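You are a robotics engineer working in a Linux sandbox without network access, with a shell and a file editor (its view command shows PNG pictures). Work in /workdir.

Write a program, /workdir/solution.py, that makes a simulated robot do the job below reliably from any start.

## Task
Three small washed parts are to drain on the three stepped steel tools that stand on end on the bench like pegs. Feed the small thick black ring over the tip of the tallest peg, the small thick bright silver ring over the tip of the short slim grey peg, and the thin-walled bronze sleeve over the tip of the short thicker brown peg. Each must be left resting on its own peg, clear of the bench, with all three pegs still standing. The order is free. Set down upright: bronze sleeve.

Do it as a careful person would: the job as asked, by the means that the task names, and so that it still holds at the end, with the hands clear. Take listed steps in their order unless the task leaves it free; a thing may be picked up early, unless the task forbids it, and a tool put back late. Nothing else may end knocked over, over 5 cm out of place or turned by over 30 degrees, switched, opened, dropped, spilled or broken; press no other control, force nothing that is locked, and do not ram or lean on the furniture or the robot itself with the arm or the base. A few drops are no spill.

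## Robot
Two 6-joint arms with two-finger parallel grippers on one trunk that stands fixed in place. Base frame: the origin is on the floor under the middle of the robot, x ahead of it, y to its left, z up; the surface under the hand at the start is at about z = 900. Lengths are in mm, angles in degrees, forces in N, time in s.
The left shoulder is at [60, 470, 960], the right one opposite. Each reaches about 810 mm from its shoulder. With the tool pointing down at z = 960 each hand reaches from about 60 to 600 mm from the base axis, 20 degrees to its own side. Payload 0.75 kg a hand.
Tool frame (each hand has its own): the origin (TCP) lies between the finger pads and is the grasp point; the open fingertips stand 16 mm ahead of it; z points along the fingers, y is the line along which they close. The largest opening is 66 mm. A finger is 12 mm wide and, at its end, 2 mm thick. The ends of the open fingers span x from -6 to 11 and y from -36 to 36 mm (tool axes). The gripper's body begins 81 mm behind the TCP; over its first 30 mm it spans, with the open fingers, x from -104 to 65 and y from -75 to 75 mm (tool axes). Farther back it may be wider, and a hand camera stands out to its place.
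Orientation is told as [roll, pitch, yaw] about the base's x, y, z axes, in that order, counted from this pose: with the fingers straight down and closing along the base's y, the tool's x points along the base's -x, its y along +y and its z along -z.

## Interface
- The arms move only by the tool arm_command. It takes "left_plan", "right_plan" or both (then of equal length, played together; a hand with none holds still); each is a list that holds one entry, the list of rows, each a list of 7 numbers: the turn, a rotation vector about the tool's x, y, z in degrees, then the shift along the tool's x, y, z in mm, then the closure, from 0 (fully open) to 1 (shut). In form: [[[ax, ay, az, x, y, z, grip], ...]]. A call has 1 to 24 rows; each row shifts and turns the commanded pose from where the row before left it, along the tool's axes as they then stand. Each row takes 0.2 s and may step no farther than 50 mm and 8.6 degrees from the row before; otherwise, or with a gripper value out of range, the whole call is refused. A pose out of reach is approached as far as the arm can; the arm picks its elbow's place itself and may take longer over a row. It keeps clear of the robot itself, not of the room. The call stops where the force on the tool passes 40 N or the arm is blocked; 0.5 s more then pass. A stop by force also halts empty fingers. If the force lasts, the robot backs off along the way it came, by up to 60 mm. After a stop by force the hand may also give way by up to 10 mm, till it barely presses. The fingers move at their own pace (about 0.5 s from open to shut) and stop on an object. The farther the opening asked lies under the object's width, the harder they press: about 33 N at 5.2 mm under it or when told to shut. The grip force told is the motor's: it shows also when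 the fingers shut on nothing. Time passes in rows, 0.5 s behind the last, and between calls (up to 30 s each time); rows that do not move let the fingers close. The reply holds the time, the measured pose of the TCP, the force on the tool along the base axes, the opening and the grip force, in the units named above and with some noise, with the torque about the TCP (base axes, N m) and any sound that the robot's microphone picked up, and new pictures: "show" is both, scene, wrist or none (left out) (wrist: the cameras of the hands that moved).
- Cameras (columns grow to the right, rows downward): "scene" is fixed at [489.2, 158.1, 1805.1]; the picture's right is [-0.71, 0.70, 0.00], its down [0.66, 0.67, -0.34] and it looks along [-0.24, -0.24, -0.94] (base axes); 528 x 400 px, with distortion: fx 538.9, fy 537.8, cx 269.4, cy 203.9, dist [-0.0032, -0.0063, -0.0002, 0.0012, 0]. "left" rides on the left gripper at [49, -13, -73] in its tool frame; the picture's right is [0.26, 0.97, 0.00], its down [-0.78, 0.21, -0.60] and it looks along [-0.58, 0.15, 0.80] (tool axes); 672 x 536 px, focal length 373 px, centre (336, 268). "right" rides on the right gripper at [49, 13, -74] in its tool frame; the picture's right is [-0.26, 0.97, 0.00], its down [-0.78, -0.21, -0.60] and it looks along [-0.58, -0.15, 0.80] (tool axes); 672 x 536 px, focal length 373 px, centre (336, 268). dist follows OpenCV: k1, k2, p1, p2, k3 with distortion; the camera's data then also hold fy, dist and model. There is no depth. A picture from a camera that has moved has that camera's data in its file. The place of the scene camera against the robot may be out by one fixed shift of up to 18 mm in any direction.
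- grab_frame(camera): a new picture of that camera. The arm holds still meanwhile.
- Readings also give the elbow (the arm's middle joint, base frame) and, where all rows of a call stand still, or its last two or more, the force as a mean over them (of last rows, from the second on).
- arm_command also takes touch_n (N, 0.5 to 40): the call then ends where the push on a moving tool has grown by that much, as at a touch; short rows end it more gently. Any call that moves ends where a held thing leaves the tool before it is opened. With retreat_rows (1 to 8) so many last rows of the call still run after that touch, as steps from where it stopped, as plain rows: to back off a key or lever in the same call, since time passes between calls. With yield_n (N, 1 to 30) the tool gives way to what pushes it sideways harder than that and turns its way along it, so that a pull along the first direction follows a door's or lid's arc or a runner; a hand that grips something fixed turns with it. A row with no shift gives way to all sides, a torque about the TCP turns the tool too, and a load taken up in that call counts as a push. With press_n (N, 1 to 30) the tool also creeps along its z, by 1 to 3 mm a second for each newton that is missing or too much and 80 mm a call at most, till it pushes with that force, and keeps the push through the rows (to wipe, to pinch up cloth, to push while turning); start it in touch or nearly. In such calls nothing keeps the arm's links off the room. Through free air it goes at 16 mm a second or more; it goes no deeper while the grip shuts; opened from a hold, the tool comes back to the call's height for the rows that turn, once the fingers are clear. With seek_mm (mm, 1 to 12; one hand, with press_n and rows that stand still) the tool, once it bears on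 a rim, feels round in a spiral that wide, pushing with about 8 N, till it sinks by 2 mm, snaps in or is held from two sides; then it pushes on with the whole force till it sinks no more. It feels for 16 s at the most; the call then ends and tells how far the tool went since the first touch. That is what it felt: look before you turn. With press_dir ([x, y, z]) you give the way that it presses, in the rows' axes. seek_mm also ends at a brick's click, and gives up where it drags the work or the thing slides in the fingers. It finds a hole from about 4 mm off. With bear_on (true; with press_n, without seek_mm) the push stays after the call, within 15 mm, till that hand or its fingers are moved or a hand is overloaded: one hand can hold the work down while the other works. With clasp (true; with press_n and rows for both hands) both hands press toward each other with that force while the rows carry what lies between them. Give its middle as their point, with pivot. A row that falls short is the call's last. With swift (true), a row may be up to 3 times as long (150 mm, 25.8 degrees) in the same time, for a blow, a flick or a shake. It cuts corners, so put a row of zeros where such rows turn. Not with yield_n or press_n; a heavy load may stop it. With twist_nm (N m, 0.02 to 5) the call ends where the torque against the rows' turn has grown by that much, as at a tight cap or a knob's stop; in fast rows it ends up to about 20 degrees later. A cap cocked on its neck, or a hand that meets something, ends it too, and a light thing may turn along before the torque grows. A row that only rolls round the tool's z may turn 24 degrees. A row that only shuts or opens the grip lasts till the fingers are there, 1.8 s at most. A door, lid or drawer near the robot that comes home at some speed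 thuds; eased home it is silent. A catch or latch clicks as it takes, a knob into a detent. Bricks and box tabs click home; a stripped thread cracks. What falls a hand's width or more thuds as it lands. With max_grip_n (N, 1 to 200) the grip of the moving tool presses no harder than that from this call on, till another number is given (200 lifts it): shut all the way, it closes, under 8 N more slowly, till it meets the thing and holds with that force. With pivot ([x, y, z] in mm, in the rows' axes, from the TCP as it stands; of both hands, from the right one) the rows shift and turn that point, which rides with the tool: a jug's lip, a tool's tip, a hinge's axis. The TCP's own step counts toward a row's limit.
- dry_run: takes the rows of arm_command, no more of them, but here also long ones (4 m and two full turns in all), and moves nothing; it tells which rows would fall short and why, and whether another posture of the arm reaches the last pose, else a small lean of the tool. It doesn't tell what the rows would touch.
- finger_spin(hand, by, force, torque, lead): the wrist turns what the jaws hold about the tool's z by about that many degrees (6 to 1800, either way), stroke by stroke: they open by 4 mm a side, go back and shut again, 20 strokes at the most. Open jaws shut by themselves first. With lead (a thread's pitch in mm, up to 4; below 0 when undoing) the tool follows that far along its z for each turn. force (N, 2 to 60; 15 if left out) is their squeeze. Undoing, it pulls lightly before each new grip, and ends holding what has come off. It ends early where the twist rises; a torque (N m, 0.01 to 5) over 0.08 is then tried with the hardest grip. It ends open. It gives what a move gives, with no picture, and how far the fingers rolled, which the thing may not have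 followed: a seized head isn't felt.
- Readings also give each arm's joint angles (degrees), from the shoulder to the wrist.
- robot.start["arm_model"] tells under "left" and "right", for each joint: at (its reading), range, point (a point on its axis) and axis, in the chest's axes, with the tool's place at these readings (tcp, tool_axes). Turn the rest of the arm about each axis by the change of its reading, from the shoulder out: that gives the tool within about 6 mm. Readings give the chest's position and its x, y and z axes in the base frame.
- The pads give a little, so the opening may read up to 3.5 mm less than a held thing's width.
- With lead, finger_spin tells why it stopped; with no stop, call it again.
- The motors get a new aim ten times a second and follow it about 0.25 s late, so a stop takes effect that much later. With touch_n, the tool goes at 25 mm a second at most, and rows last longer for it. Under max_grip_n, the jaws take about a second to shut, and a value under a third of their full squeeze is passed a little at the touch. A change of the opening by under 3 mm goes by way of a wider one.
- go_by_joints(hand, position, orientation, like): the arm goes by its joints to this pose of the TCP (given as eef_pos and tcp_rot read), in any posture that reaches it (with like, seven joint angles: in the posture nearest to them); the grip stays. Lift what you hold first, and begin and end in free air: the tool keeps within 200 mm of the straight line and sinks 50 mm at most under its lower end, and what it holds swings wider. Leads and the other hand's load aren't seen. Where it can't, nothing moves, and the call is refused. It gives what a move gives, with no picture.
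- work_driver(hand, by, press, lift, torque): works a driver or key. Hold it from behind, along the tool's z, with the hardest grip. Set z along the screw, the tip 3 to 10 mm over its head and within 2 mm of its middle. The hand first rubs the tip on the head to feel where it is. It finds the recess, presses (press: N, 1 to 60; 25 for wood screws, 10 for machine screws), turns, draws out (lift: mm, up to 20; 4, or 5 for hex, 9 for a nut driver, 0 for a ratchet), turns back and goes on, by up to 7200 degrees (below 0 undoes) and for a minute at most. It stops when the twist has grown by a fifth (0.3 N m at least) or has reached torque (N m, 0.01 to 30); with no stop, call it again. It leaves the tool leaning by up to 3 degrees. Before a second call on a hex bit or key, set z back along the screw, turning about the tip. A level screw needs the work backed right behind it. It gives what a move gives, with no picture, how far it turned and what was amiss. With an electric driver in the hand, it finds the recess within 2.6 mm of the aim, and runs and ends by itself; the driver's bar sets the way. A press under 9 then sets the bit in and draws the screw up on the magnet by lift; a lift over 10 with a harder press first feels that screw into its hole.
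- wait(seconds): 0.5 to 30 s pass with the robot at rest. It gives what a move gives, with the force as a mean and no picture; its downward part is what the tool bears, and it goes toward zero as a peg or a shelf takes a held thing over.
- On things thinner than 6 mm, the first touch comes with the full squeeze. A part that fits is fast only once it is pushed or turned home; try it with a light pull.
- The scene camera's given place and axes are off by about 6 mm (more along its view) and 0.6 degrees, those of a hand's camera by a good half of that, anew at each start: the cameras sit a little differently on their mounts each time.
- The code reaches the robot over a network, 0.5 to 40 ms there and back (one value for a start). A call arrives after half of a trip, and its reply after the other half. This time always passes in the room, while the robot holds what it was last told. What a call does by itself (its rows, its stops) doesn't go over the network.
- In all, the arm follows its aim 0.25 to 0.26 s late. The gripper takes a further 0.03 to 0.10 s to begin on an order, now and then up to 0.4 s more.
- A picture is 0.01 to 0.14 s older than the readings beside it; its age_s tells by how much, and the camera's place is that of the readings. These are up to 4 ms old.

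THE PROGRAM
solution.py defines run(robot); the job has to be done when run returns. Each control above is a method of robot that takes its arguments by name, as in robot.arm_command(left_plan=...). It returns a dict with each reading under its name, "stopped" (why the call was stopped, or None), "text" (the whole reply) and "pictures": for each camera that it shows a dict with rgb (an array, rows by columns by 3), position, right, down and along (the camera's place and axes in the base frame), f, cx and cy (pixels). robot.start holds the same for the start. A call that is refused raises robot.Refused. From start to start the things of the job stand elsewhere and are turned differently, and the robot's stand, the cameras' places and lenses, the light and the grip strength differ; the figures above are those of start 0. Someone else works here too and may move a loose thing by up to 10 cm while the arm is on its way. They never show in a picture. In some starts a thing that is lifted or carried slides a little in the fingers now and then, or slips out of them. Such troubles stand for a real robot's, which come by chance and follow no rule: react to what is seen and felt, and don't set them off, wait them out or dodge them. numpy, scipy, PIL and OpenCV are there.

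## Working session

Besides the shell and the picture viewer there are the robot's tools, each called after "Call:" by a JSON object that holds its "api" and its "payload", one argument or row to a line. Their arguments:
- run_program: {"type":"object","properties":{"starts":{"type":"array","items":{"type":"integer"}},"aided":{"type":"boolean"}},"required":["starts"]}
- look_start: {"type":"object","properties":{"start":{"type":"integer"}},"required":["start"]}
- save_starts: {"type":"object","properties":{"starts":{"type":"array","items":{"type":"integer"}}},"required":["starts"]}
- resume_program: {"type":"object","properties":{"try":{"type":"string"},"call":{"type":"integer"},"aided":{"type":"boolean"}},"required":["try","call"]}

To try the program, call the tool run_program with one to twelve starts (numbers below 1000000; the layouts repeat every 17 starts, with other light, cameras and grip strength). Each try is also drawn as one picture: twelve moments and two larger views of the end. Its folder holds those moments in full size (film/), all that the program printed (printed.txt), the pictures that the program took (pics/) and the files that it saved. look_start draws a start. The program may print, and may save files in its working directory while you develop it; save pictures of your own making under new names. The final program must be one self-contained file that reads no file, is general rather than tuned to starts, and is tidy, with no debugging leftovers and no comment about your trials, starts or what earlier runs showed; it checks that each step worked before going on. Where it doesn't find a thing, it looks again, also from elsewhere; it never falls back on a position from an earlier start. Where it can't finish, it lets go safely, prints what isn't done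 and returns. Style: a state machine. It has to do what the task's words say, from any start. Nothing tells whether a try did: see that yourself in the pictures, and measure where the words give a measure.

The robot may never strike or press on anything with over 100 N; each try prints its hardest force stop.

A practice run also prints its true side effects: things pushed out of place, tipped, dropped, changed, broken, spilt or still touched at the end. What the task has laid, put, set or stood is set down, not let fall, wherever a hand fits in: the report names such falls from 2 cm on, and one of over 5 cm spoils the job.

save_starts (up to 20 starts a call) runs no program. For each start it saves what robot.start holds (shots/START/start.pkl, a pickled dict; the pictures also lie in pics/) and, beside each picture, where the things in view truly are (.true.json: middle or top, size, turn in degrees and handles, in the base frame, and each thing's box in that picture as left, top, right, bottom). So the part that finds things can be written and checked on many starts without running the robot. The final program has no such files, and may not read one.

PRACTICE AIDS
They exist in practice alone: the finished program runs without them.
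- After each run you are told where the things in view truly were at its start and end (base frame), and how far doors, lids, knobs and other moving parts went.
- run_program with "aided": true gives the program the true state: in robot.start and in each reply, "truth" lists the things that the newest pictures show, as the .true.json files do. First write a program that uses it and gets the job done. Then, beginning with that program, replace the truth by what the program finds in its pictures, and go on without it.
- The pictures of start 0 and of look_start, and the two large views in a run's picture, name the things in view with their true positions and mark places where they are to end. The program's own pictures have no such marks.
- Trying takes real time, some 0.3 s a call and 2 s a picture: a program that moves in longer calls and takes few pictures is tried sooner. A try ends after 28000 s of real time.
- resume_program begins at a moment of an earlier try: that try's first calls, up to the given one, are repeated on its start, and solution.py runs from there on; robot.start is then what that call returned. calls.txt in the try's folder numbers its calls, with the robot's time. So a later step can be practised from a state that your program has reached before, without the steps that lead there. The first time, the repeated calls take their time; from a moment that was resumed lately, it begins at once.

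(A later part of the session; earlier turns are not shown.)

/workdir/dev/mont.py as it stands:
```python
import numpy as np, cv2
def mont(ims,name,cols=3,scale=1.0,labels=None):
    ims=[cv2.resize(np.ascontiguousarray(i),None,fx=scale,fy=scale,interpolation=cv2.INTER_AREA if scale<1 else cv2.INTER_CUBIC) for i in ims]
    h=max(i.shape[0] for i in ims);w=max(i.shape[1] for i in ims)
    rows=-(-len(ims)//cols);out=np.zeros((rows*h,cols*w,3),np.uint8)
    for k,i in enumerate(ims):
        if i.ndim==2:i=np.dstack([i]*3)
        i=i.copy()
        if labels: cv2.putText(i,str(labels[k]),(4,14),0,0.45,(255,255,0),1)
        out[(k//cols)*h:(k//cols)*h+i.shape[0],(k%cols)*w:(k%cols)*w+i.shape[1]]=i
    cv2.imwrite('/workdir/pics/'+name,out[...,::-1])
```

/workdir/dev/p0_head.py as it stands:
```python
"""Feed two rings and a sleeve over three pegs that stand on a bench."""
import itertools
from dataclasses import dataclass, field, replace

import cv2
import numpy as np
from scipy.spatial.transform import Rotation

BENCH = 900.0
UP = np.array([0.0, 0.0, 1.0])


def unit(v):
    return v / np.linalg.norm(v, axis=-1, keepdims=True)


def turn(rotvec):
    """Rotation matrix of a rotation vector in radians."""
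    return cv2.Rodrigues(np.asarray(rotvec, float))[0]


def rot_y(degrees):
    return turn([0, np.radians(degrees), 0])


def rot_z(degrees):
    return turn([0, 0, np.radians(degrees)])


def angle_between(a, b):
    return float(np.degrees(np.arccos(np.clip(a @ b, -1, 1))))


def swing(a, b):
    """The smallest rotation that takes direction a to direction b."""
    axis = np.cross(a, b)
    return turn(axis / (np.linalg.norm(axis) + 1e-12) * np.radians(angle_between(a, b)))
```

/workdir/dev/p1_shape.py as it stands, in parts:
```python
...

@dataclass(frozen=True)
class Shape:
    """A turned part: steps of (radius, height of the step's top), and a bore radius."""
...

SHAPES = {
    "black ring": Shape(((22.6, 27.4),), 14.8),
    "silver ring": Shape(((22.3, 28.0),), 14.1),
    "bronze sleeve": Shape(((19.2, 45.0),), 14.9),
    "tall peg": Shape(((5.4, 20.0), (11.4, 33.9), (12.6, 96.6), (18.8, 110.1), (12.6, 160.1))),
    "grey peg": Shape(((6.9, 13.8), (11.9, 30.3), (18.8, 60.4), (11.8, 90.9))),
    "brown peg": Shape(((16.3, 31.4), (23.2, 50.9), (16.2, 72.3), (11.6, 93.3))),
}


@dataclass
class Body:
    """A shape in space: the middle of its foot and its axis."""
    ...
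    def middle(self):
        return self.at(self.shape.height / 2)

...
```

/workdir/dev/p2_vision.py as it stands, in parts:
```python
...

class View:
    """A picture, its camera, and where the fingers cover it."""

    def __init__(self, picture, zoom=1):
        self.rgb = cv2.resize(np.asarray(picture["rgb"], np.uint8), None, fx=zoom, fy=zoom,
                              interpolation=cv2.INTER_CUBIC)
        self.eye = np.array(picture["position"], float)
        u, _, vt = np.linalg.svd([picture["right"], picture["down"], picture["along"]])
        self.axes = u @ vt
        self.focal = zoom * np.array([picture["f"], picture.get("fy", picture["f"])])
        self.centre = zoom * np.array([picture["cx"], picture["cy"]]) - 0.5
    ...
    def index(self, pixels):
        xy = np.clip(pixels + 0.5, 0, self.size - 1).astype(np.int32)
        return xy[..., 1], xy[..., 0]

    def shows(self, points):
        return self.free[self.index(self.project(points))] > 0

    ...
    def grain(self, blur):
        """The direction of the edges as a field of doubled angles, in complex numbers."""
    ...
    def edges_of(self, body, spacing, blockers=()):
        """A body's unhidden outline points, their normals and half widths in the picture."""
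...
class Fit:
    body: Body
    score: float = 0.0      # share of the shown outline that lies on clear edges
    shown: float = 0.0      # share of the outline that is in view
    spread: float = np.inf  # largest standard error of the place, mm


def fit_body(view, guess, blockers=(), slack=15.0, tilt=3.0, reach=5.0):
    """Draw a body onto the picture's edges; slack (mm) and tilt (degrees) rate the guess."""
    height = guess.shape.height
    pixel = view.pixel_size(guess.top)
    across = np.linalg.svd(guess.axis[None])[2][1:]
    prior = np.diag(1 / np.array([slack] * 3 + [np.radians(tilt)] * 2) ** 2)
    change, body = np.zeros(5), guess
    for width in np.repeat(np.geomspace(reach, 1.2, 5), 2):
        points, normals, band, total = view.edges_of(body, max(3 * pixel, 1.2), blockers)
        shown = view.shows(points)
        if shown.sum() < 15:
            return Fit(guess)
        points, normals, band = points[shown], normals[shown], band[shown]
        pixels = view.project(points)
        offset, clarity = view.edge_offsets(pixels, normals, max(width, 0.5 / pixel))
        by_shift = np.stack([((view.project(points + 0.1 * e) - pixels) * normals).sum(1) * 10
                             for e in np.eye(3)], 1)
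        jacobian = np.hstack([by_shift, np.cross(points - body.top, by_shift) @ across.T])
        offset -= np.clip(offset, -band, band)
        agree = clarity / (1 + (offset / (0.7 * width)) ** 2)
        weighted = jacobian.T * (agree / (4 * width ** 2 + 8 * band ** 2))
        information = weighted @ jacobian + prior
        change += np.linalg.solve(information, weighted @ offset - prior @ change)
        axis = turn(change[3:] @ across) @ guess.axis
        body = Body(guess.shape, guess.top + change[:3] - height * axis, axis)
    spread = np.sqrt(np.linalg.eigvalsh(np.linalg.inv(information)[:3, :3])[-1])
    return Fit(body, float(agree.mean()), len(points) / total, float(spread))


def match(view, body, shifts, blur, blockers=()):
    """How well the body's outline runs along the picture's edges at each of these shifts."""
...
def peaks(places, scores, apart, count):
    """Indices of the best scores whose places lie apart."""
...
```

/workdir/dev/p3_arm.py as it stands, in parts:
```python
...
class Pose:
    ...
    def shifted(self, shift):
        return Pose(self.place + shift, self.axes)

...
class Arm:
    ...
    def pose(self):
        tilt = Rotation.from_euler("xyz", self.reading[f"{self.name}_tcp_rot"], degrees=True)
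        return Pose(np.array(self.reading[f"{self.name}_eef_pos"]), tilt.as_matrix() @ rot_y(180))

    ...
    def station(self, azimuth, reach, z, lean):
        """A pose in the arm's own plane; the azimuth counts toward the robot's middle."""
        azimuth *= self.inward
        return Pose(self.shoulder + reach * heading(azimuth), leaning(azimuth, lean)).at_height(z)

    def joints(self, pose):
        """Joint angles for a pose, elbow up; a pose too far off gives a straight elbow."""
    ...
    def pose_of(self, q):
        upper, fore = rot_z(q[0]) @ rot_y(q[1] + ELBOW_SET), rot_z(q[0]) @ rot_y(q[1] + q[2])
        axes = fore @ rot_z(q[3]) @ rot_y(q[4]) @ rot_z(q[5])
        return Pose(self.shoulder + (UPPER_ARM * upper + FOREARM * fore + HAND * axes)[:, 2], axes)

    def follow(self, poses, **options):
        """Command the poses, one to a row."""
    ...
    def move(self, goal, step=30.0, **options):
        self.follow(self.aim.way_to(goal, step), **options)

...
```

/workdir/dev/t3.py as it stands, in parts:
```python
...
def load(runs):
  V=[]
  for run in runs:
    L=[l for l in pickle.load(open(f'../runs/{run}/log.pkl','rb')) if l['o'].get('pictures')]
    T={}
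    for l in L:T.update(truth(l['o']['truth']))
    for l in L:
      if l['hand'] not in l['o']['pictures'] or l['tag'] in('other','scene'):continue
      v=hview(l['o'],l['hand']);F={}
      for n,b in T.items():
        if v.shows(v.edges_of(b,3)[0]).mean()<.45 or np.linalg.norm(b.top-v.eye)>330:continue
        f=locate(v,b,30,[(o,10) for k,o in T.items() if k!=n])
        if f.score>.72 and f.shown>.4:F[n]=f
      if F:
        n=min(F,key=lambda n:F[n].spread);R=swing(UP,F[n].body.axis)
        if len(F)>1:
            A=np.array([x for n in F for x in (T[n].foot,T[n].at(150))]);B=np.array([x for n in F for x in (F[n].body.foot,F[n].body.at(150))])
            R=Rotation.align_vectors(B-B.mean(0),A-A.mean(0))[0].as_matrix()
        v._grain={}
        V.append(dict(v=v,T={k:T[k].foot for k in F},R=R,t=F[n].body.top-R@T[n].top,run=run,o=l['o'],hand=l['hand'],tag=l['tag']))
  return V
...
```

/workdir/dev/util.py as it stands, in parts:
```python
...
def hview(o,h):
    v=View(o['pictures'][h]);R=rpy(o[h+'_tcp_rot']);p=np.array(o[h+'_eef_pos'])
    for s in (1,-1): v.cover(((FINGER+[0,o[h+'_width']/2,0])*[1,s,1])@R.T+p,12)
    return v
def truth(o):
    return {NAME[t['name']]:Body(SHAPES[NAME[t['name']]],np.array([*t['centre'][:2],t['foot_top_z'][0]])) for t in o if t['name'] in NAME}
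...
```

View /workdir/pics/m.png

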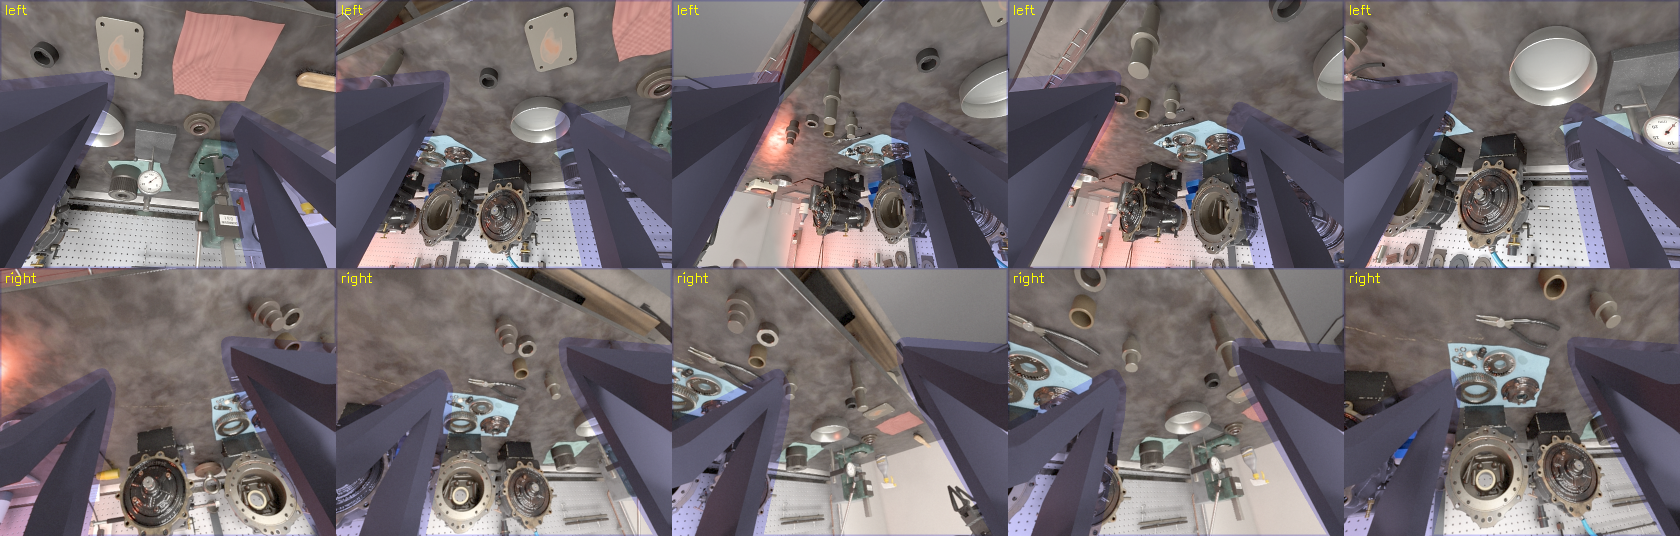

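```bash
cd /workdir/dev && python3 - <<'E'
s=open('p1_shape.py').read()
a=s.index('SHAPES = {');b=s.index('@dataclass\nclass Body')
s=s[:a]+'''SHAPES = {
    "black ring": Shape(((22.5, 27.5),), 14.8),
    "silver ring": Shape(((21.9, 28.4),), 13.8),
    "bronze sleeve": Shape(((18.9, 45.3),), 14.8),
    "tall peg": Shape(((5.4, 19.9), (11.4, 33.9), (12.65, 96.2), (18.9, 110.0), (12.65, 160.3))),
    "grey peg": Shape(((7.0, 13.8), (11.9, 30.8), (18.9, 60.9), (11.85, 91.3))),
    "brown peg": Shape(((16.4, 30.2), (23.45, 50.0), (16.35, 71.9), (11.8, 93.4))),
}


'''+s[b:]
open('p1_shape.py','w').write(s)
E
sed -i 's/>330:continue/>480:continue/; s/locate(v,b,30,/locate(v,b,20+.07*np.linalg.norm(b.top-v.eye),/' t3.py
FIX=1e6 python3 t3.py 003_start2 002_start0 004_start1 004_start8 004_start10 004_start14 2>&1 | head -13
cat > t4.py <<'E'
from util import *
from scipy.optimize import least_squares
import types
P=pickle.load(open('poses.pkl','rb'));st=pickle.load(open('../shots/0/start.pkl','rb'));rb=types.SimpleNamespace(start=st)
for k in sorted({(d['run'],d['hand']) for d in P}):
    D=[d for d in P if (d['run'],d['hand'])==k and d['n']>1];a=Arm(rb,k[1])
    if len(D)<3:continue
    print(k)
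    for d in D[:9]:
        a.reading=d['o'];p=a.pose;tp=Pose(d['R'].T@(p.place-d['t']),d['R'].T@p.axes)
        print('  ',d['tag'][:8],d['n'],a.joints(p).round(0),'dq',(a.joints(tp)-a.joints(p)).round(1),'dp',(tp.place-p.place).round(1),'dr',Rotation.from_matrix(d['R'].T).as_rotvec(degrees=True).round(1))
E
python3 t4.py
```

```text
med res 0.31709733605384827 bevel 0.8
black ring [22.39 27.15 14.55] 0.07
silver ring [21.92 28.42 13.73] 0.05
bronze sleeve [18.87 45.36 14.65] 0.08
tall peg [  5.33  19.8   11.31  33.95  12.63  96.1   18.95 109.88  12.62 160.25] 0.1
grey peg [ 7.02 13.83 11.97 30.85 18.92 60.9  11.84 91.34] 0.1
brown peg [16.42 30.07 23.44 49.84 16.33 71.69 11.73 93.34] 0.07
black ring 17 [-0.09  0.29  0.92] [0.64 0.21 0.06]
silver ring 36 [0.08 0.59 0.9 ] [0.31 0.29 0.08]
bronze sleeve 27 [-0.03  0.29  0.88] [0.63 0.68 0.06]
tall peg 30 [-0.18  0.19  0.78] [0.32 0.17 0.04]
grey peg 39 [-0.14  0.38  0.84] [0.44 0.2  0.05]
brown peg 30 [-0.3   0.35  0.8 ] [0.4  0.15 0.04]
('002_start0', 'right')
   a 3 [ 57.  22.  47.   0. 112.  57.] dq [ 1.4  2.1 -4.3 -3.   3.1  1. ] dp [-0.6  2.5  4.7] dr [-2.2 -1.9 -0.7]
   step01 4 [ 56.  22.  45.   0. 113.  56.] dq [ 1.3  2.1 -3.6 -2.9  2.5  1. ] dp [0.6 2.6 1. ] dr [-2.3 -1.6 -0.9]
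   step0-1 3 [ 57.  22.  47.   0. 112.  57.] dq [ 1.3  1.7 -3.  -3.1  2.1  0.9] dp [0.9 2.  1.5] dr [-2.2 -2.  -0.7]
   step11 4 [ 58.  23.  43.   0. 113.  57.] dq [ 1.2  1.8 -3.2 -2.9  2.2  0.8] dp [1.  1.7 1. ] dr [-2.1 -1.8 -0.9]
   step1-1 3 [ 57.  22.  47.   0. 112.  57.] dq [ 1.4  1.7 -3.  -3.1  2.1  1. ] dp [0.2 2.6 1. ] dr [-2.3 -2.  -0.7]
   step21 4 [ 57.  22.  43.   0. 115.  57.] dq [ 1.2  2.1 -3.5 -2.9  2.4  0.9] dp [1.1 2.5 0.6] dr [-2.2 -1.7 -1. ]
   step2-1 3 [ 57.  22.  47.   0. 112.  57.] dq [ 1.3  1.7 -3.  -3.   2.1  0.9] dp [0.7 2.1 1.2] dr [-2.2 -1.9 -0.7]
   bronze b 2 [58. 11. 82.  0. 88. 58.] dq [ 1.4  0.9 -1.9 -3.1  1.8  0.9] dp [1.7 1.3 3.8] dr [-2.3 -2.3  0.6]
   bronze b 2 [65.  7. 89.  0. 86. 65.] dq [ 0.8  1.2 -1.7 -3.   1.3  0.4] dp [6.4 1.  1.3] dr [-2.  -2.4  0.6]
('003_start2', 'right')
   bronze b 2 [  4. -53. 161.  45.  35. -61.] dq [ 17.7   3.2  -5.6 -36.8  -2.7  50.4] dp [4.3 5.  3.5] dr [-3.   7.1 -8.3]
   bronze b 3 [ 22. -33. 138.   5.  56. -16.] dq [-2.5  0.8 -0.7  2.8  1.6 -3.1] dp [ 0.3 -2.3  0.3] dr [ 1.2  1.9 -0.2]
   puller c 2 [ 41. -10. 130.  -1.  10.   1.] dq [ -2.3   0.2  -0.4  12.    1.9 -12. ] dp [ 4.1 -7.3 -2.8] dr [ 0.2  2.  -0.3]
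   puller c 2 [ 41.  -8. 118.  -0.  30.   0.] dq [-2.   0.2 -0.5  4.3  1.7 -4. ] dp [ 3.2 -7.1 -1.7] dr [ 0.3  2.  -0.4]
   puller c 2 [41.  9. 87.  0. 64. -0.] dq [-1.6  0.6 -1.4  2.2  2.4 -1.7] dp [ 2.1 -5.7  0.9] dr [ 0.2  2.4 -0.1]
   dark spa 2 [ 50. -10. 135.  47.  16. -58.] dq [-2.4  0.2 -0.4  5.2  2.9 -5.1] dp [ 4.4 -3.2  1.1] dr [0.9 2.  0. ]
   dark spa 2 [ 54.  -3. 112.   5.  52. -15.] dq [-2.2  0.1 -0.6  2.9  2.  -2.8] dp [ 3.7 -6.2  1.4] dr [ 0.2  2.4 -0.3]
('004_start1', 'left')
   survey 4 [-56.  -2.  68.   1.  93.  -0.] dq [ 0.3  0.7 -0.8 -0.5  0.6 -1.8] dp [ 1.1 -1.5 -1.1] dr [-0.2  1.3  1.8]
   dark spa 3 [-47.   0.  79.   1.  95.  -0.] dq [ 0.3  0.2  0.2 -0.5 -0.  -1.7] dp [ 0.1 -0.  -2.1] dr [-0.3  0.7  1.9]
   stepped  2 [-47.   8.  79.   1.  51.  -0.] dq [ 0.   0.6 -0.6 -0.4  0.4 -1.6] dp [ 0.6 -1.9 -1.9] dr [-0.7  1.3  1.2]
   steel sp 4 [-63.   0.  86.   1.  67.  -1.] dq [ 0.2  0.4 -0.2 -0.5  0.2 -1.7] dp [ 0.2 -1.  -2.2] dr [-0.2  1.3  1.7]
   puller c 4 [-55.  -0.  90.   1.  53.  -0.] dq [ 0.2  0.4 -0.2 -0.6  0.1 -1.4] dp [ 0.4 -1.2 -2.5] dr [-0.6  1.4  1.3]
('004_start1', 'right')
   survey 2 [ 34. -29.  84.   1. 106.  -0.] dq [-1.   2.2 -1.9  0.8  3.  -5.9] dp [ 1.4 -0.5 -1. ] dr [-2.6  2.1  5.1]
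   survey 2 [ 62. -26.  84.   0. 100.   0.] dq [-2.5  1.8 -1.8  1.8  3.4 -6.9] dp [ 3.6 -3.8 -2.2] dr [-3.4  0.8  5. ]
   survey 4 [55. -2. 68.  0. 92. -0.] dq [-1.6  1.8 -1.7  1.5  3.1 -6.4] dp [ 4.3 -4.3 -5.5] dr [-3.  1.  5.]
   bronze b 3 [43. -1. 80.  0. 91. -0.] dq [-1.2  1.9 -1.9  1.   3.1 -6. ] dp [ 2.7 -4.1 -3.5] dr [-2.   2.2  5. ]
   bush dri 4 [44. -1. 85.  0. 68. -0.] dq [-1.3  2.  -2.2  1.4  3.3 -6.4] dp [ 4.4 -3.6 -5.9] dr [-3.1  1.2  4.6]
('004_start10', 'left')
   survey 3 [-56.  -2.  68.   0.  92.   0.] dq [-0.4  2.  -3.1  3.4  4.3  0.9] dp [6.1 7.1 0. ] dr [ 4.5 -0.9  0.3]
   dark spa 2 [-50.  -2.  84.   1.  74.  -0.] dq [-0.6  1.9 -2.9  3.5  4.3  0.7] dp [ 4.6  5.8 -0.4] dr [ 4.9 -0.7 -0.7]
   stepped  3 [-51.  -1.  90.   0.  49.   0.] dq [-0.6  1.3 -2.   3.2  3.7  1. ] dp [ 2.3  3.5 -4.5] dr [ 4.8 -1.1 -1.1]
('004_start10', 'right')
   survey 2 [ 34. -29.  84.   0. 106.  -0.] dq [-6.   0.6  0.9  6.8  0.3 -4.2] dp [ 1.7  0.9 -5.9] dr [3.  3.5 1.8]
   survey 3 [ 62. -25.  84.  -1. 100.   1.] dq [-4.2  0.2  1.   5.9  0.5 -2.8] dp [-1.8 -0.2 -6.5] dr [0.7 4.3 1.4]
   survey 4 [56. -2. 68. -0. 92.  0.] dq [-3.3  0.7  0.   5.7  1.  -1.9] dp [ 2.4 -2.1 -5.3] dr [1.4 4.6 0.8]
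   survey 2 [28. -3. 69.  0. 92.  0.] dq [-3.3  1.1 -0.4  5.9  0.8 -2. ] dp [ 3.4 -1.  -5.1] dr [3.6 3.3 0.9]
   steel sp 3 [51. -2. 82. -0. 83.  0.] dq [-3.1  0.8 -0.1  5.5  0.9 -1.7] dp [ 2.1 -2.3 -5.1] dr [ 2.   4.7 -0.5]
   puller c 2 [43. -2. 86.  0. 64. -0.] dq [-3.3  1.2 -0.8  6.1  1.2 -2.2] dp [ 6.1 -3.4 -5.2] dr [ 2.8  4.4 -0.8]
   bronze b 6 [ 56. -10.  91.  -0.  94.   0.] dq [-3.4  0.4  0.6  5.2  0.6 -2.2] dp [-0.6 -2.8 -5. ] dr [ 1.7  5.  -0.5]
   bush dri 4 [45. -1. 81. -0. 95. -0.] dq [-3.1  0.7  0.2  5.2  0.8 -1.8] dp [ 0.6 -2.1 -4.7] dr [ 2.5  4.5 -0.4]
('004_start14', 'left')
   survey 3 [-63. -25.  84.   1. 100.  -1.] dq [-0.4  1.1 -0.9  2.3  1.3  5. ] dp [ 6.   1.6 -1. ] dr [ 3.1 -2.6 -3.8]
   survey 4 [-56.  -1.  67.   1.  93.  -0.] dq [-0.6  1.3 -1.4  2.3  1.7  5. ] dp [ 4.3  1.2 -2. ] dr [ 3.6 -2.3 -4.2]
   dark spa 3 [-52.  -1.  84.   1.  73.  -0.] dq [-0.6  1.3 -1.5  2.4  1.6  4.9] dp [ 4.   0.2 -2.2] dr [ 3.9 -2.5 -4.8]
   stepped  3 [-58.  -1.  82.   1.  83.  -0.] dq [-0.5  1.3 -1.4  2.3  1.6  5.1] dp [ 4.9  1.  -1.8] dr [ 3.3 -2.2 -5. ]
   puller c 3 [-61.  -1.  86.   1.  65.  -0.] dq [-0.5  1.3 -1.4  2.2  1.6  5.1] dp [ 4.1 -0.2 -2.9] dr [ 3.7 -3.3 -4.8]
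('004_start14', 'right')
   survey 2 [ 62. -25.  83.  -0. 100.   0.] dq [-1.   0.8 -0.8 -1.6  1.1 -1.3] dp [ 9.1 -4.7 -0.3] dr [-1.9 -1.1 -0.7]
   survey 2 [55. -2. 68.  0. 92. -0.] dq [ 0.2  1.4 -2.  -2.3  1.9 -0.3] dp [ 6.6 -2.4 -0. ] dr [-2.4 -1.1 -0.5]
   steel sp 3 [66. -1. 82. -0. 82.  0.] dq [-0.1  1.  -1.3 -2.1  1.6 -0.2] dp [ 7.6 -2.8 -0. ] dr [-2.  -1.4 -0.3]
('004_start8', 'left')
   survey 2 [-63. -25.  83.   1. 100.  -1.] dq [-2.3  0.3  1.6  1.8 -2.6 -1.1] dp [-0.2 -9.8 -6.9] dr [-0.2 -1.4 -0.5]
   survey 3 [-56.  -2.  68.   1.  93.  -0.] dq [-1.6  0.6  1.   1.5 -2.3 -0.4] dp [  0.2 -10.2  -6.8] dr [ 0.1 -1.5 -0.6]
   stepped  4 [-60.  -1.  85.   1.  74.  -0.] dq [-1.4  1.2  0.2  1.6 -2.1 -0.5] dp [ -0.  -10.5  -7.1] dr [ 0.  -1.5 -0.8]
('004_start8', 'right')
   survey 2 [ 35. -29.  84.   0. 106.  -0.] dq [-4.9  0.2  0.6  5.4  0.6 -5.9] dp [-0.3 -1.2 -3.8] dr [1.6 2.4 3.7]
   survey 3 [55. -2. 68.  0. 92.  0.] dq [-2.1  0.  -0.1  4.1  1.3 -3.9] dp [-2.4 -3.2 -0.7] dr [0.5 2.5 3.3]
   survey 2 [28. -2. 68.  0. 92.  0.] dq [-1.8  0.7 -0.9  3.7  1.7 -3.5] dp [-1.4 -0.3 -1.1] dr [1.2 2.1 3.1]
   steel sp 3 [42. -1. 81.  0. 87. -0.] dq [-1.8  0.5 -0.7  3.7  1.6 -3.6] dp [-1.8 -1.   0. ] dr [1.4 2.8 2.4]
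   puller c 2 [46. -1. 90. -0. 53.  0.] dq [-1.8  0.3 -0.7  4.   1.6 -3.7] dp [ 1.2 -3.4 -0.6] dr [0.5 2.  1.3]
   bronze b 2 [38. -1. 85.  0. 73. -0.] dq [-1.9  0.6 -0.7  4.   1.4 -3.7] dp [-0.2 -1.  -1.2] dr [1.3 2.4 2. ]
   bush dri 4 [37. -5. 86.  0. 94. -0.] dq [-1.8  0.4 -0.3  3.6  1.2 -3.7] dp [-2.5 -0.2 -0.4] dr [2.  2.9 2.4]
```

```bash
cd /workdir/dev && sed -i 's/Shape(((22.5, 27.5),), 14.8)/Shape(((22.45, 27.3),), 14.7)/' p1_shape.py
python3 -c "
import pickle,glob,numpy as np
np.set_printoptions(suppress=True,linewidth=200,precision=2)
X=[];Y=[]
for f in sorted(glob.glob('../runs/004*/fr.pkl')):
    F=pickle.load(open(f,'rb'))
    for a,b in zip(F,F[1:]):
        if b[1]: X.append(b[2]-a[3]);Y.append(b[3]-a[3])
X=np.array(X);Y=np.array(Y)
import cv2
from mont import mont
ims=[]
for j in range(6):
    im=np.full((400,400,3),255,np.uint8)
    for k in range(0,400,40):cv2.line(im,(k,0),(k,400),(200,200,200) if k!=200 else (0,0,0));cv2.line(im,(0,k),(400,k),(200,200,200) if k!=200 else (0,0,0))
    for i,(x,y) in enumerate(zip(X[:,j],Y[:,j])):cv2.circle(im,(int(200+80*x),int(200-80*y)),2,[(255,0,0),(255,128,0),(0,160,0),(0,200,200),(0,0,255),(160,0,255),(0,0,0),(128,128,128)][i//13],-1)
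    ims.append(im)
mont(ims,'m.png',3,.9)
"
```

```text
(no output)
```

View /workdir/pics/m.png

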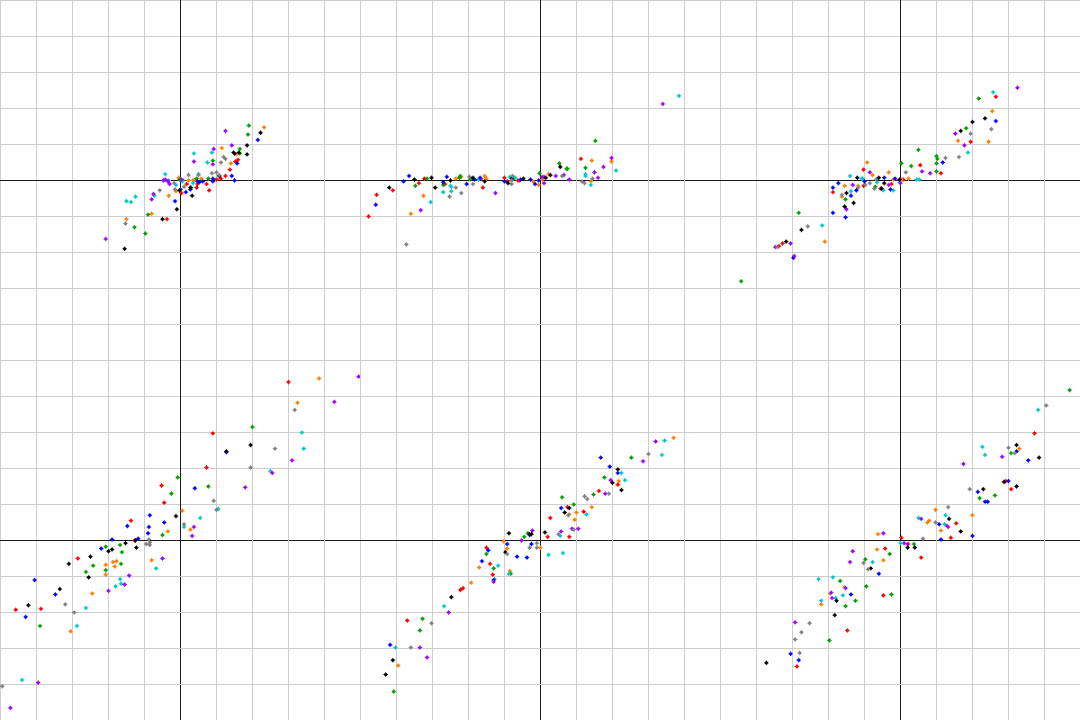

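```bash
cd /workdir/dev && cat > e4.py <<'E'
import pickle
def run(robot):
    a=Arm(robot,'right');out={};rng=np.random.default_rng(0)
    try:
        a.move(a.station(30,400,1200,25))
        p0=a.station(30,520,1130,35);a.move(p0);q0=a.joints(p0);out['q0']=q0
        for j,(amp,st) in enumerate([(.5,.05),(2.,.2),(1.,.1),(1.5,.15),(1.,.1)]):
            e=np.eye(6)[j];J=(a.pose_of(q0+.01*e).place-p0.place)*100;r=[]
            a.follow([a.pose_of(q0-e*amp)]*2)
            for x in np.r_[np.arange(-amp,amp,st),np.arange(amp,-amp,-st)]:
                a.follow([a.pose_of(q0+e*x)]);r.append((x,(a.pose.place-p0.place)@J/(J@J)))
            out[j]=np.array(r)
        H=np.array([.25,1.4,.6,.4,.35,.5])
        for name,pat in (('none',[0]),('d1',[1.3,-1.2,1.1,-1,.8,-.6,0]),('d2',[1.2,1.2,-1.1,-1.1,1,1,-.85,-.85,.7,.7,-.5,-.5,0]),('d3',[1,1,-1,-1,0])):
            r=[]
            for k in range(14):
                p=p0.shifted(rng.uniform(-5,5,3));q=a.joints(p)
                a.follow([a.pose_of(q+H*s) for s in pat]);r.append(a.pose.place-p.place)
            print(name,np.mean(r,0).round(2),np.std(r,0).round(2))
        r=[]
        for k in range(14):
            p=p0.shifted(-3*k*UP);a.follow([p]);r.append(a.pose.place-p.place)
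        print(np.array(r).T.round(1).tolist())
    finally:
        pickle.dump(out,open('fr.pkl','wb'))
E
cat p0_head.py p3_arm.py e4.py > ../solution.py
```

```text
(no output)
```

Call:
{"api": "run_program", "payload": {
  "starts": [7,13],
  "aided": true
}}

```text
start 7: the program ran to its end; ended at 268 s after 277 calls; force stops 0; side effects: none; picture: runs/005_start7/film.png
truly, at the start (base frame, mm): dark spacer middle [265.0, 252.0, 913.0], turned -105.0 degrees; stepped mandrel middle [397.0, 239.0, 980.0], turned -91.0 degrees; steel spacer middle [411.0, 23.0, 914.0], turned -82.0 degrees; puller collet middle [407.0, 97.0, 945.0], turned 106.0 degrees; bronze bush middle [370.0, -253.0, 922.0], turned 70.0 degrees; bush driver middle [298.0, -209.0, 946.0], turned 71.0 degrees; bolted input shaft middle [635.0, -484.0, 1112.0], turned to 0.0 degrees (shut 0.0, open 360.0); inspection cover middle [350.0, 410.0, 904.0], turned -90.0 degrees; pliers handle middle [491.0, -112.0, 906.0], turned to -0.0 degrees (shut 0.0, open 14.0); circlip pliers middle [521.0, -131.0, 905.0], turned -90.0 degrees
truly, at the end (base frame, mm): dark spacer middle [265.0, 252.0, 913.0], turned -105.0 degrees; stepped mandrel middle [397.0, 239.0, 980.0], turned -91.0 degrees; steel spacer middle [411.0, 23.0, 914.0], turned -82.0 degrees; puller collet middle [407.0, 97.0, 945.0], turned 106.0 degrees; bronze bush middle [370.0, -253.0, 922.0], turned 70.0 degrees; bush driver middle [298.0, -209.0, 946.0], turned 71.0 degrees; neutral switch middle [589.0, -196.0, 910.0], turned -135.0 degrees; breather middle [592.0, -217.0, 907.0], turned 37.0 degrees; washer middle [590.0, -238.0, 901.0], turned -90.0 degrees; circlip pliers middle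 [521.0, -131.0, 905.0], turned -90.0 degrees; pliers handle middle [491.0, -112.0, 906.0], turned to -0.0 degrees (shut 0.0, open 14.0); nut middle [606.0, -241.0, 903.0], turned -80.0 degrees; pump drive gear middle [611.0, -146.0, 907.0], turned -96.0 degrees; pump ring gear middle [616.0, -146.0, 907.0], turned -95.0 degrees; shift arm middle [630.0, -229.0, 908.0], turned -109.0 degrees; pressure plate middle [719.0, -190.0, 923.0], turned -90.0 degrees
truly, parts that move: bolted input shaft turns from 0 (shut) to 360 (open) degrees: 0 at the start, 0 to 0 on the way, 0 at the end; pliers handle turns from 0 (shut) to 14 (open) degrees: -0 at the start, -0 to -0 on the way, -0 at the end; inner mounting bolt turns from 0 (shut) to 14283 (open) degrees: 0 at the start, 0 to 0 on the way, 0 at the end; bolt shank slides from 0 (shut) to 63 (open) mm: 0 at the start, 0 to 0 on the way, 0 at the end
none [ 0.34  1.27 -7.68] [1.83 1.28 3.72]
d1 [ 2.07  1.56 -9.63] [0.98 0.71 2.59]
d2 [ 1.78  1.42 -8.9 ] [0.52 0.57 0.97]
d3 [ 2.47  0.08 -5.88] [0.67 0.6  0.59]
[[0.7, 1.1, 1.8, 2.0, 2.0, 2.2, 2.2, 2.4, 2.7, 2.5, 3.0, 2.9, 3.1, 2.9], [-1.7, -1.4, -1.0, -0.6, -0.6, -0.4, -0.3, -0.2, -0.1, 0.2, 0.2, 0.3, 0.3, 0.3], [-1.8, -2.4, -1.1, -2.5, -2.7, -3.3, -4.3, -4.8, -4.5, -4.2, -4.2, -4.7, -4.5, -4.6]]

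start 13: the program ran to its end; ended at 270 s after 277 calls; force stops 0; side effects: none; picture: runs/005_start13/film.png
truly, at the start (base frame, mm): dark spacer middle [337.0, 272.0, 913.0], turned 136.0 degrees; stepped mandrel middle [316.0, 165.0, 980.0], turned 28.0 degrees; steel spacer middle [413.0, 49.0, 914.0], turned -127.0 degrees; puller collet middle [413.0, -31.0, 945.0], turned -84.0 degrees; bronze bush middle [264.0, -193.0, 922.0], turned 73.0 degrees; bush driver middle [408.0, -129.0, 946.0], turned 131.0 degrees; bolted input shaft middle [635.0, -384.0, 1112.0], turned to 0.0 degrees (shut 0.0, open 360.0); pliers handle middle [491.0, -12.0, 906.0], turned to -0.0 degrees (shut 0.0, open 14.0); circlip pliers middle [521.0, -31.0, 905.0], turned -90.0 degrees; inspection cover middle [350.0, 510.0, 904.0], turned -90.0 degrees; spanners drawer middle [410.0, -550.0, 740.0], slid to 0.0 (shut 0.0, open 400.0)
truly, at the end (base frame, mm): dark spacer middle [337.0, 272.0, 913.0], turned 136.0 degrees; stepped mandrel middle [316.0, 165.0, 980.0], turned 28.0 degrees; steel spacer middle [413.0, 49.0, 914.0], turned -127.0 degrees; puller collet middle [413.0, -31.0, 945.0], turned -84.0 degrees; bronze bush middle [264.0, -193.0, 922.0], turned 73.0 degrees; bush driver middle [408.0, -129.0, 946.0], turned 131.0 degrees; cap nut middle [593.0, -152.0, 904.0], turned -90.0 degrees; washer middle [590.0, -138.0, 901.0], turned -90.0 degrees; nut middle [606.0, -141.0, 903.0], turned -80.0 degrees; breather middle [592.0, -117.0, 907.0], turned 37.0 degrees; neutral switch middle [589.0, -96.0, 910.0], turned -135.0 degrees; shift arm middle [630.0, -129.0, 908.0], turned -109.0 degrees; inner mounting bolt middle [765.0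, -206.0, 1148.0], turned to 0.0 degrees (shut 0.0, open 14283.0); bolt shank middle [768.0, -243.0, 1148.0], slid to 0.0 (shut 0.0, open 63.0); pump drive gear middle [611.0, -46.0, 907.0], turned -96.0 degrees; pump ring gear middle [616.0, -46.0, 907.0], turned -95.0 degrees
truly, parts that move: bolted input shaft turns from 0 (shut) to 360 (open) degrees: 0 at the start, 0 to 0 on the way, 0 at the end; pliers handle turns from 0 (shut) to 14 (open) degrees: -0 at the start, -0 to -0 on the way, -0 at the end; spanners drawer slides from 0 (shut) to 400 (open) mm: 0 at the start, 0 to 0 on the way, 0 at the end; inner mounting bolt turns from 0 (shut) to 14283 (open) degrees: 0 at the start, 0 to 0 on the way, 0 at the end; bolt shank slides from 0 (shut) to 63 (open) mm: 0 at the start, 0 to 0 on the way, 0 at the end
none [ 0.79  1.04 -7.6 ] [1.87 1.25 3.98]
d1 [ 1.79  1.52 -9.71] [0.95 0.55 1.74]
d2 [ 2.2   1.16 -7.95] [0.74 0.56 0.63]
d3 [ 2.36 -0.28 -3.95] [0.44 0.68 0.99]
[[0.3, 1.5, 1.5, 1.4, 2.0, 2.5, 2.6, 2.9, 2.7, 2.7, 3.1, 3.2, 3.0, 3.3], [-3.1, -2.1, -1.0, -1.0, -1.0, -0.7, -0.4, -0.5, -0.6, -0.2, -0.1, -0.2, 0.0, 0.1], [-0.7, 2.7, 1.5, 1.2, 0.8, 0.2, 0.3, 0.0, -1.1, -1.9, -2.7, -1.7, -1.8, -1.4]]
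```

```bash
cd /workdir/dev && python3 -c "
import pickle,glob,numpy as np,cv2
from mont import mont
ims=[]
for f in sorted(glob.glob('../runs/005*/fr.pkl')):
  F=pickle.load(open(f,'rb'));print(F['q0'])
  for j in range(5):
    r=F[j];s=140/abs(r[:,0]).max();im=np.full((320,320,3),255,np.uint8)
    for k in range(20,320,28):cv2.line(im,(k,0),(k,400),(200,200,200));cv2.line(im,(0,k),(400,k),(200,200,200))
    P=np.int32(160+(r-[0,r[:,1].mean()])*[s,-s]);cv2.polylines(im,[P],False,(255,0,0))
    for p in P:cv2.circle(im,tuple(map(int,p)),2,(0,0,0),-1)
    ims.append(im)
mont(ims,'m.png',5,.9)
"
```

```text
[ 3.00000000e+01  9.61715408e+00  7.12032931e+01 -1.85051359e-15
  6.41795528e+01  2.30700455e-15]
[ 3.00000000e+01  9.61715408e+00  7.12032931e+01 -1.85051359e-15
  6.41795528e+01  2.30700455e-15]
```

View /workdir/pics/m.png

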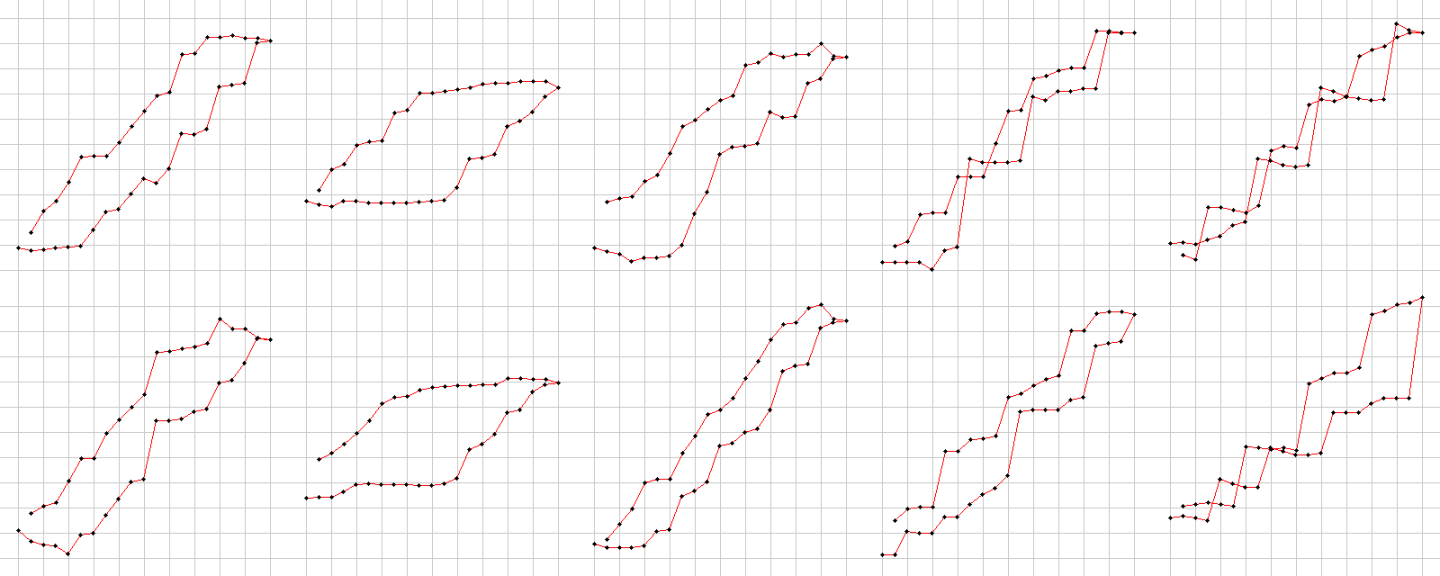

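```bash
cd /workdir/dev
python3 - <<'E'
s=open('p2_vision.py').read()
s=s.replace('''    spread: float = np.inf  # largest standard error of the place, mm
''','''    spread: np.ndarray = None  # covariance of the body's top and axis
''')
s=s.replace('''    spread = np.sqrt(np.linalg.eigvalsh(np.linalg.inv(information)[:3, :3])[-1])
    return Fit(body, float(agree.mean()), len(points) / total, float(spread))
''','''    to_axis = np.eye(6, 5)
    to_axis[3:, 3:] = np.cross(across, body.axis).T
    along = (view.grain(1.0)[view.index(pixels)] * (normals[:, 0] - 1j * normals[:, 1]) ** 2).real
    fit = Fit(body, float(agree.mean()), len(points) / total, to_axis @ np.linalg.inv(information) @ to_axis.T)
    fit.along = along.mean(); fit.cross = np.minimum(along, 0).mean()
    return fit
''')
s+='''
def sweep(view, model, blockers=(), count=5):
    """Fits of a body at its likeliest places anywhere on the bench."""
    places, scores = [], []
    grid = np.array(list(itertools.product(np.arange(-30, 31, 3), repeat=2)))
    for tile in itertools.product(*(range(30, size + 30, 63) for size in view.size)):
        pixels = grid + tile
        rays = np.column_stack([(pixels - view.centre) / view.focal, np.ones(len(grid))]) @ view.axes
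        middles = view.eye + rays * (model.middle[2] - view.eye[2]) / np.minimum(rays[:, 2:], -1e-3)
        middles = middles[(view.free[view.index(pixels)] > 0) & (middles[:, 0] > 120) & (middles[:, 0] < 760)
                          & (np.linalg.norm(middles - view.eye, axis=1) < SIGHT)]
        if len(middles):
            centre = middles.mean(0)
            body = replace(model, foot=model.foot + centre - model.middle)
            places.append(middles)
            scores.append(match(view, body, middles - centre, 2.0))
    if not places:
        return []
    places, scores = np.vstack(places), np.concatenate(scores)
    for other, _ in blockers:
        scores[np.linalg.norm((places - other.middle)[:, :2], axis=1) < 25] = 0
    return [fit_body(view, replace(model, foot=model.foot + places[i] - model.middle), blockers, 25.0, 5.0)
            for i in peaks(places, scores, 12.0, count)]

'''
s=s.replace("\n\nclass View:","SIGHT = 620.0  # a hand camera tells the things apart up to this distance\n\n\nclass View:")
open('p2_vision.py','w').write(s)
E
cat > t5.py <<'E'
from util import *
R=[]
for run in ('004_start1','004_start8','004_start10','004_start14'):
    L=pickle.load(open(f'../runs/{run}/log.pkl','rb'));T={}
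    for l in L:T.update(truth(l['o']['truth']))
    for i,l in enumerate(L):
        if l['tag']!='survey':continue
        v=hview(l['o'],l['hand']);t0=time.time()
        for n in ('black ring','bronze sleeve','tall peg','grey peg','brown peg'):
            F=sweep(v,Body(SHAPES[n],BENCH*UP))
            for m in ([n,'silver ring'] if n=='black ring' else [n]):
                b=T[m];vis=v.shows(v.edges_of(b,3,[(o,0) for k,o in T.items() if k!=m])[0]).sum()/v.edges_of(b,3)[3];d=np.linalg.norm(b.middle-v.eye)
                hit=[f for f in F if np.linalg.norm(f.body.middle-b.middle)<15+.1*d and f.score>0]
                F=[f for f in F if not any(f is h for h in hit)]
                if vis>.7 and d<600:
                    f=max(hit,key=lambda f:f.score) if hit else None
                    R.append((1,m,run,i,d,*((f.score,f.along,f.cross,f.shown,f.body.foot[2]-900,angle_between(f.body.axis,UP)) if f else [0]*6)))
            R+=[(0,n,run,i,np.linalg.norm(f.body.middle-v.eye),f.score,f.along,f.cross,f.shown,f.body.foot[2]-900,angle_between(f.body.axis,UP)) for f in F if f.score>0 and f.shown>.5]
print(time.time()-t0)
for n in SHAPES:
    A=np.array([r[4:] for r in R if r[0] and r[1]==n]);o=np.argsort(A[:,1]);print(n,'true score',A[o,1],'\n   along',A[o,2],'\n  cross min',A[A[:,1]>.7,3].min().round(3))
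    A=np.array([r[4:] for r in R if not r[0] and r[1]==n])
    if len(A):print(A[np.argsort(-A[:,1])[:3]],A[np.argsort(-A[:,2])[:2]],sep='\n')
E
python3 t5.py
```

```text
1.0787878036499023
black ring true score [0.69 0.82 0.86 0.86 0.89 0.9  0.91 0.92 0.93 0.93 0.93 0.93 0.94 0.95] 
   along [0.52 0.72 0.72 0.78 0.69 0.71 0.76 0.78 0.79 0.78 0.78 0.82 0.79 0.79] 
  cross min -0.015
[[570.15   0.75   0.64  -0.03   1.   -14.74   0.9 ]
 [554.98   0.73   0.68  -0.01   1.   -13.91   0.5 ]
 [534.92   0.66   0.63  -0.02   1.     1.35   1.48]]
[[554.98   0.73   0.68  -0.01   1.   -13.91   0.5 ]
 [543.38   0.58   0.65  -0.01   1.   -13.54   1.13]]
silver ring true score [0.   0.   0.46 0.54 0.61 0.64 0.65 0.67 0.68 0.7  0.73 0.73 0.75 0.76 0.77 0.78 0.85 0.85] 
   along [0.   0.   0.3  0.48 0.67 0.69 0.69 0.72 0.76 0.72 0.73 0.8  0.76 0.77 0.74 0.77 0.84 0.76] 
  cross min -0.014
bronze sleeve true score [0.   0.67 0.72 0.75 0.75 0.82 0.83 0.86 0.86 0.86 0.88] 
   along [0.   0.67 0.82 0.78 0.8  0.85 0.87 0.85 0.84 0.84 0.8 ] 
  cross min -0.021
[[522.3    0.66   0.49  -0.06   1.    -5.16   0.94]
 [584.45   0.65   0.59  -0.02   1.     1.24   2.62]
 [554.45   0.64   0.67  -0.01   1.     4.67   3.73]]
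[[554.45   0.64   0.67  -0.01   1.     4.67   3.73]
 [391.37   0.56   0.66  -0.01   1.    23.18   3.44]]
tall peg true score [0.61 0.69 0.7  0.7  0.71 0.71 0.72 0.75 0.75 0.75 0.76 0.79 0.83 0.88] 
   along [0.47 0.49 0.49 0.53 0.52 0.54 0.57 0.57 0.55 0.57 0.57 0.66 0.68 0.74] 
  cross min -0.047
[[323.15   0.57   0.38  -0.04   0.75   9.28   2.75]
 [393.54   0.55   0.27  -0.1    1.    12.38   1.54]
 [335.14   0.54   0.47  -0.02   0.58 -10.48   3.02]]
[[335.14   0.54   0.47  -0.02   0.58 -10.48   3.02]
 [315.28   0.46   0.45  -0.03   0.76 -16.87   1.45]]
grey peg true score [0.   0.64 0.67 0.71 0.72 0.74 0.74 0.76 0.77 0.78 0.79 0.79 0.8  0.81 0.83 0.83 0.85 0.88] 
   along [0.   0.48 0.45 0.6  0.56 0.49 0.65 0.48 0.61 0.62 0.61 0.62 0.63 0.6  0.64 0.65 0.63 0.72] 
  cross min -0.068
[[343.59   0.68   0.52  -0.07   1.     7.15   5.67]
 [326.73   0.63   0.4   -0.08   0.6   13.67   3.86]
 [325.7    0.61   0.51  -0.05   0.92  11.98   5.47]]
[[434.47   0.55   0.54  -0.01   1.    -3.3    3.63]
 [415.25   0.49   0.53  -0.01   1.   -18.07   1.37]]
brown peg true score [0.72 0.73 0.74 0.75 0.76 0.76 0.77 0.8  0.8  0.81 0.83] 
   along [0.54 0.58 0.56 0.63 0.6  0.62 0.59 0.61 0.61 0.63 0.67] 
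  cross min -0.021
[[518.91   0.63   0.45  -0.04   0.58  -2.69   0.73]
 [488.85   0.58   0.31  -0.14   1.     4.89   1.6 ]
 [332.74   0.57   0.41  -0.04   0.58  -1.94   0.88]]
[[350.46   0.46   0.45  -0.03   0.77 -13.34   1.15]
 [518.91   0.63   0.45  -0.04   0.58  -2.69   0.73]]
```

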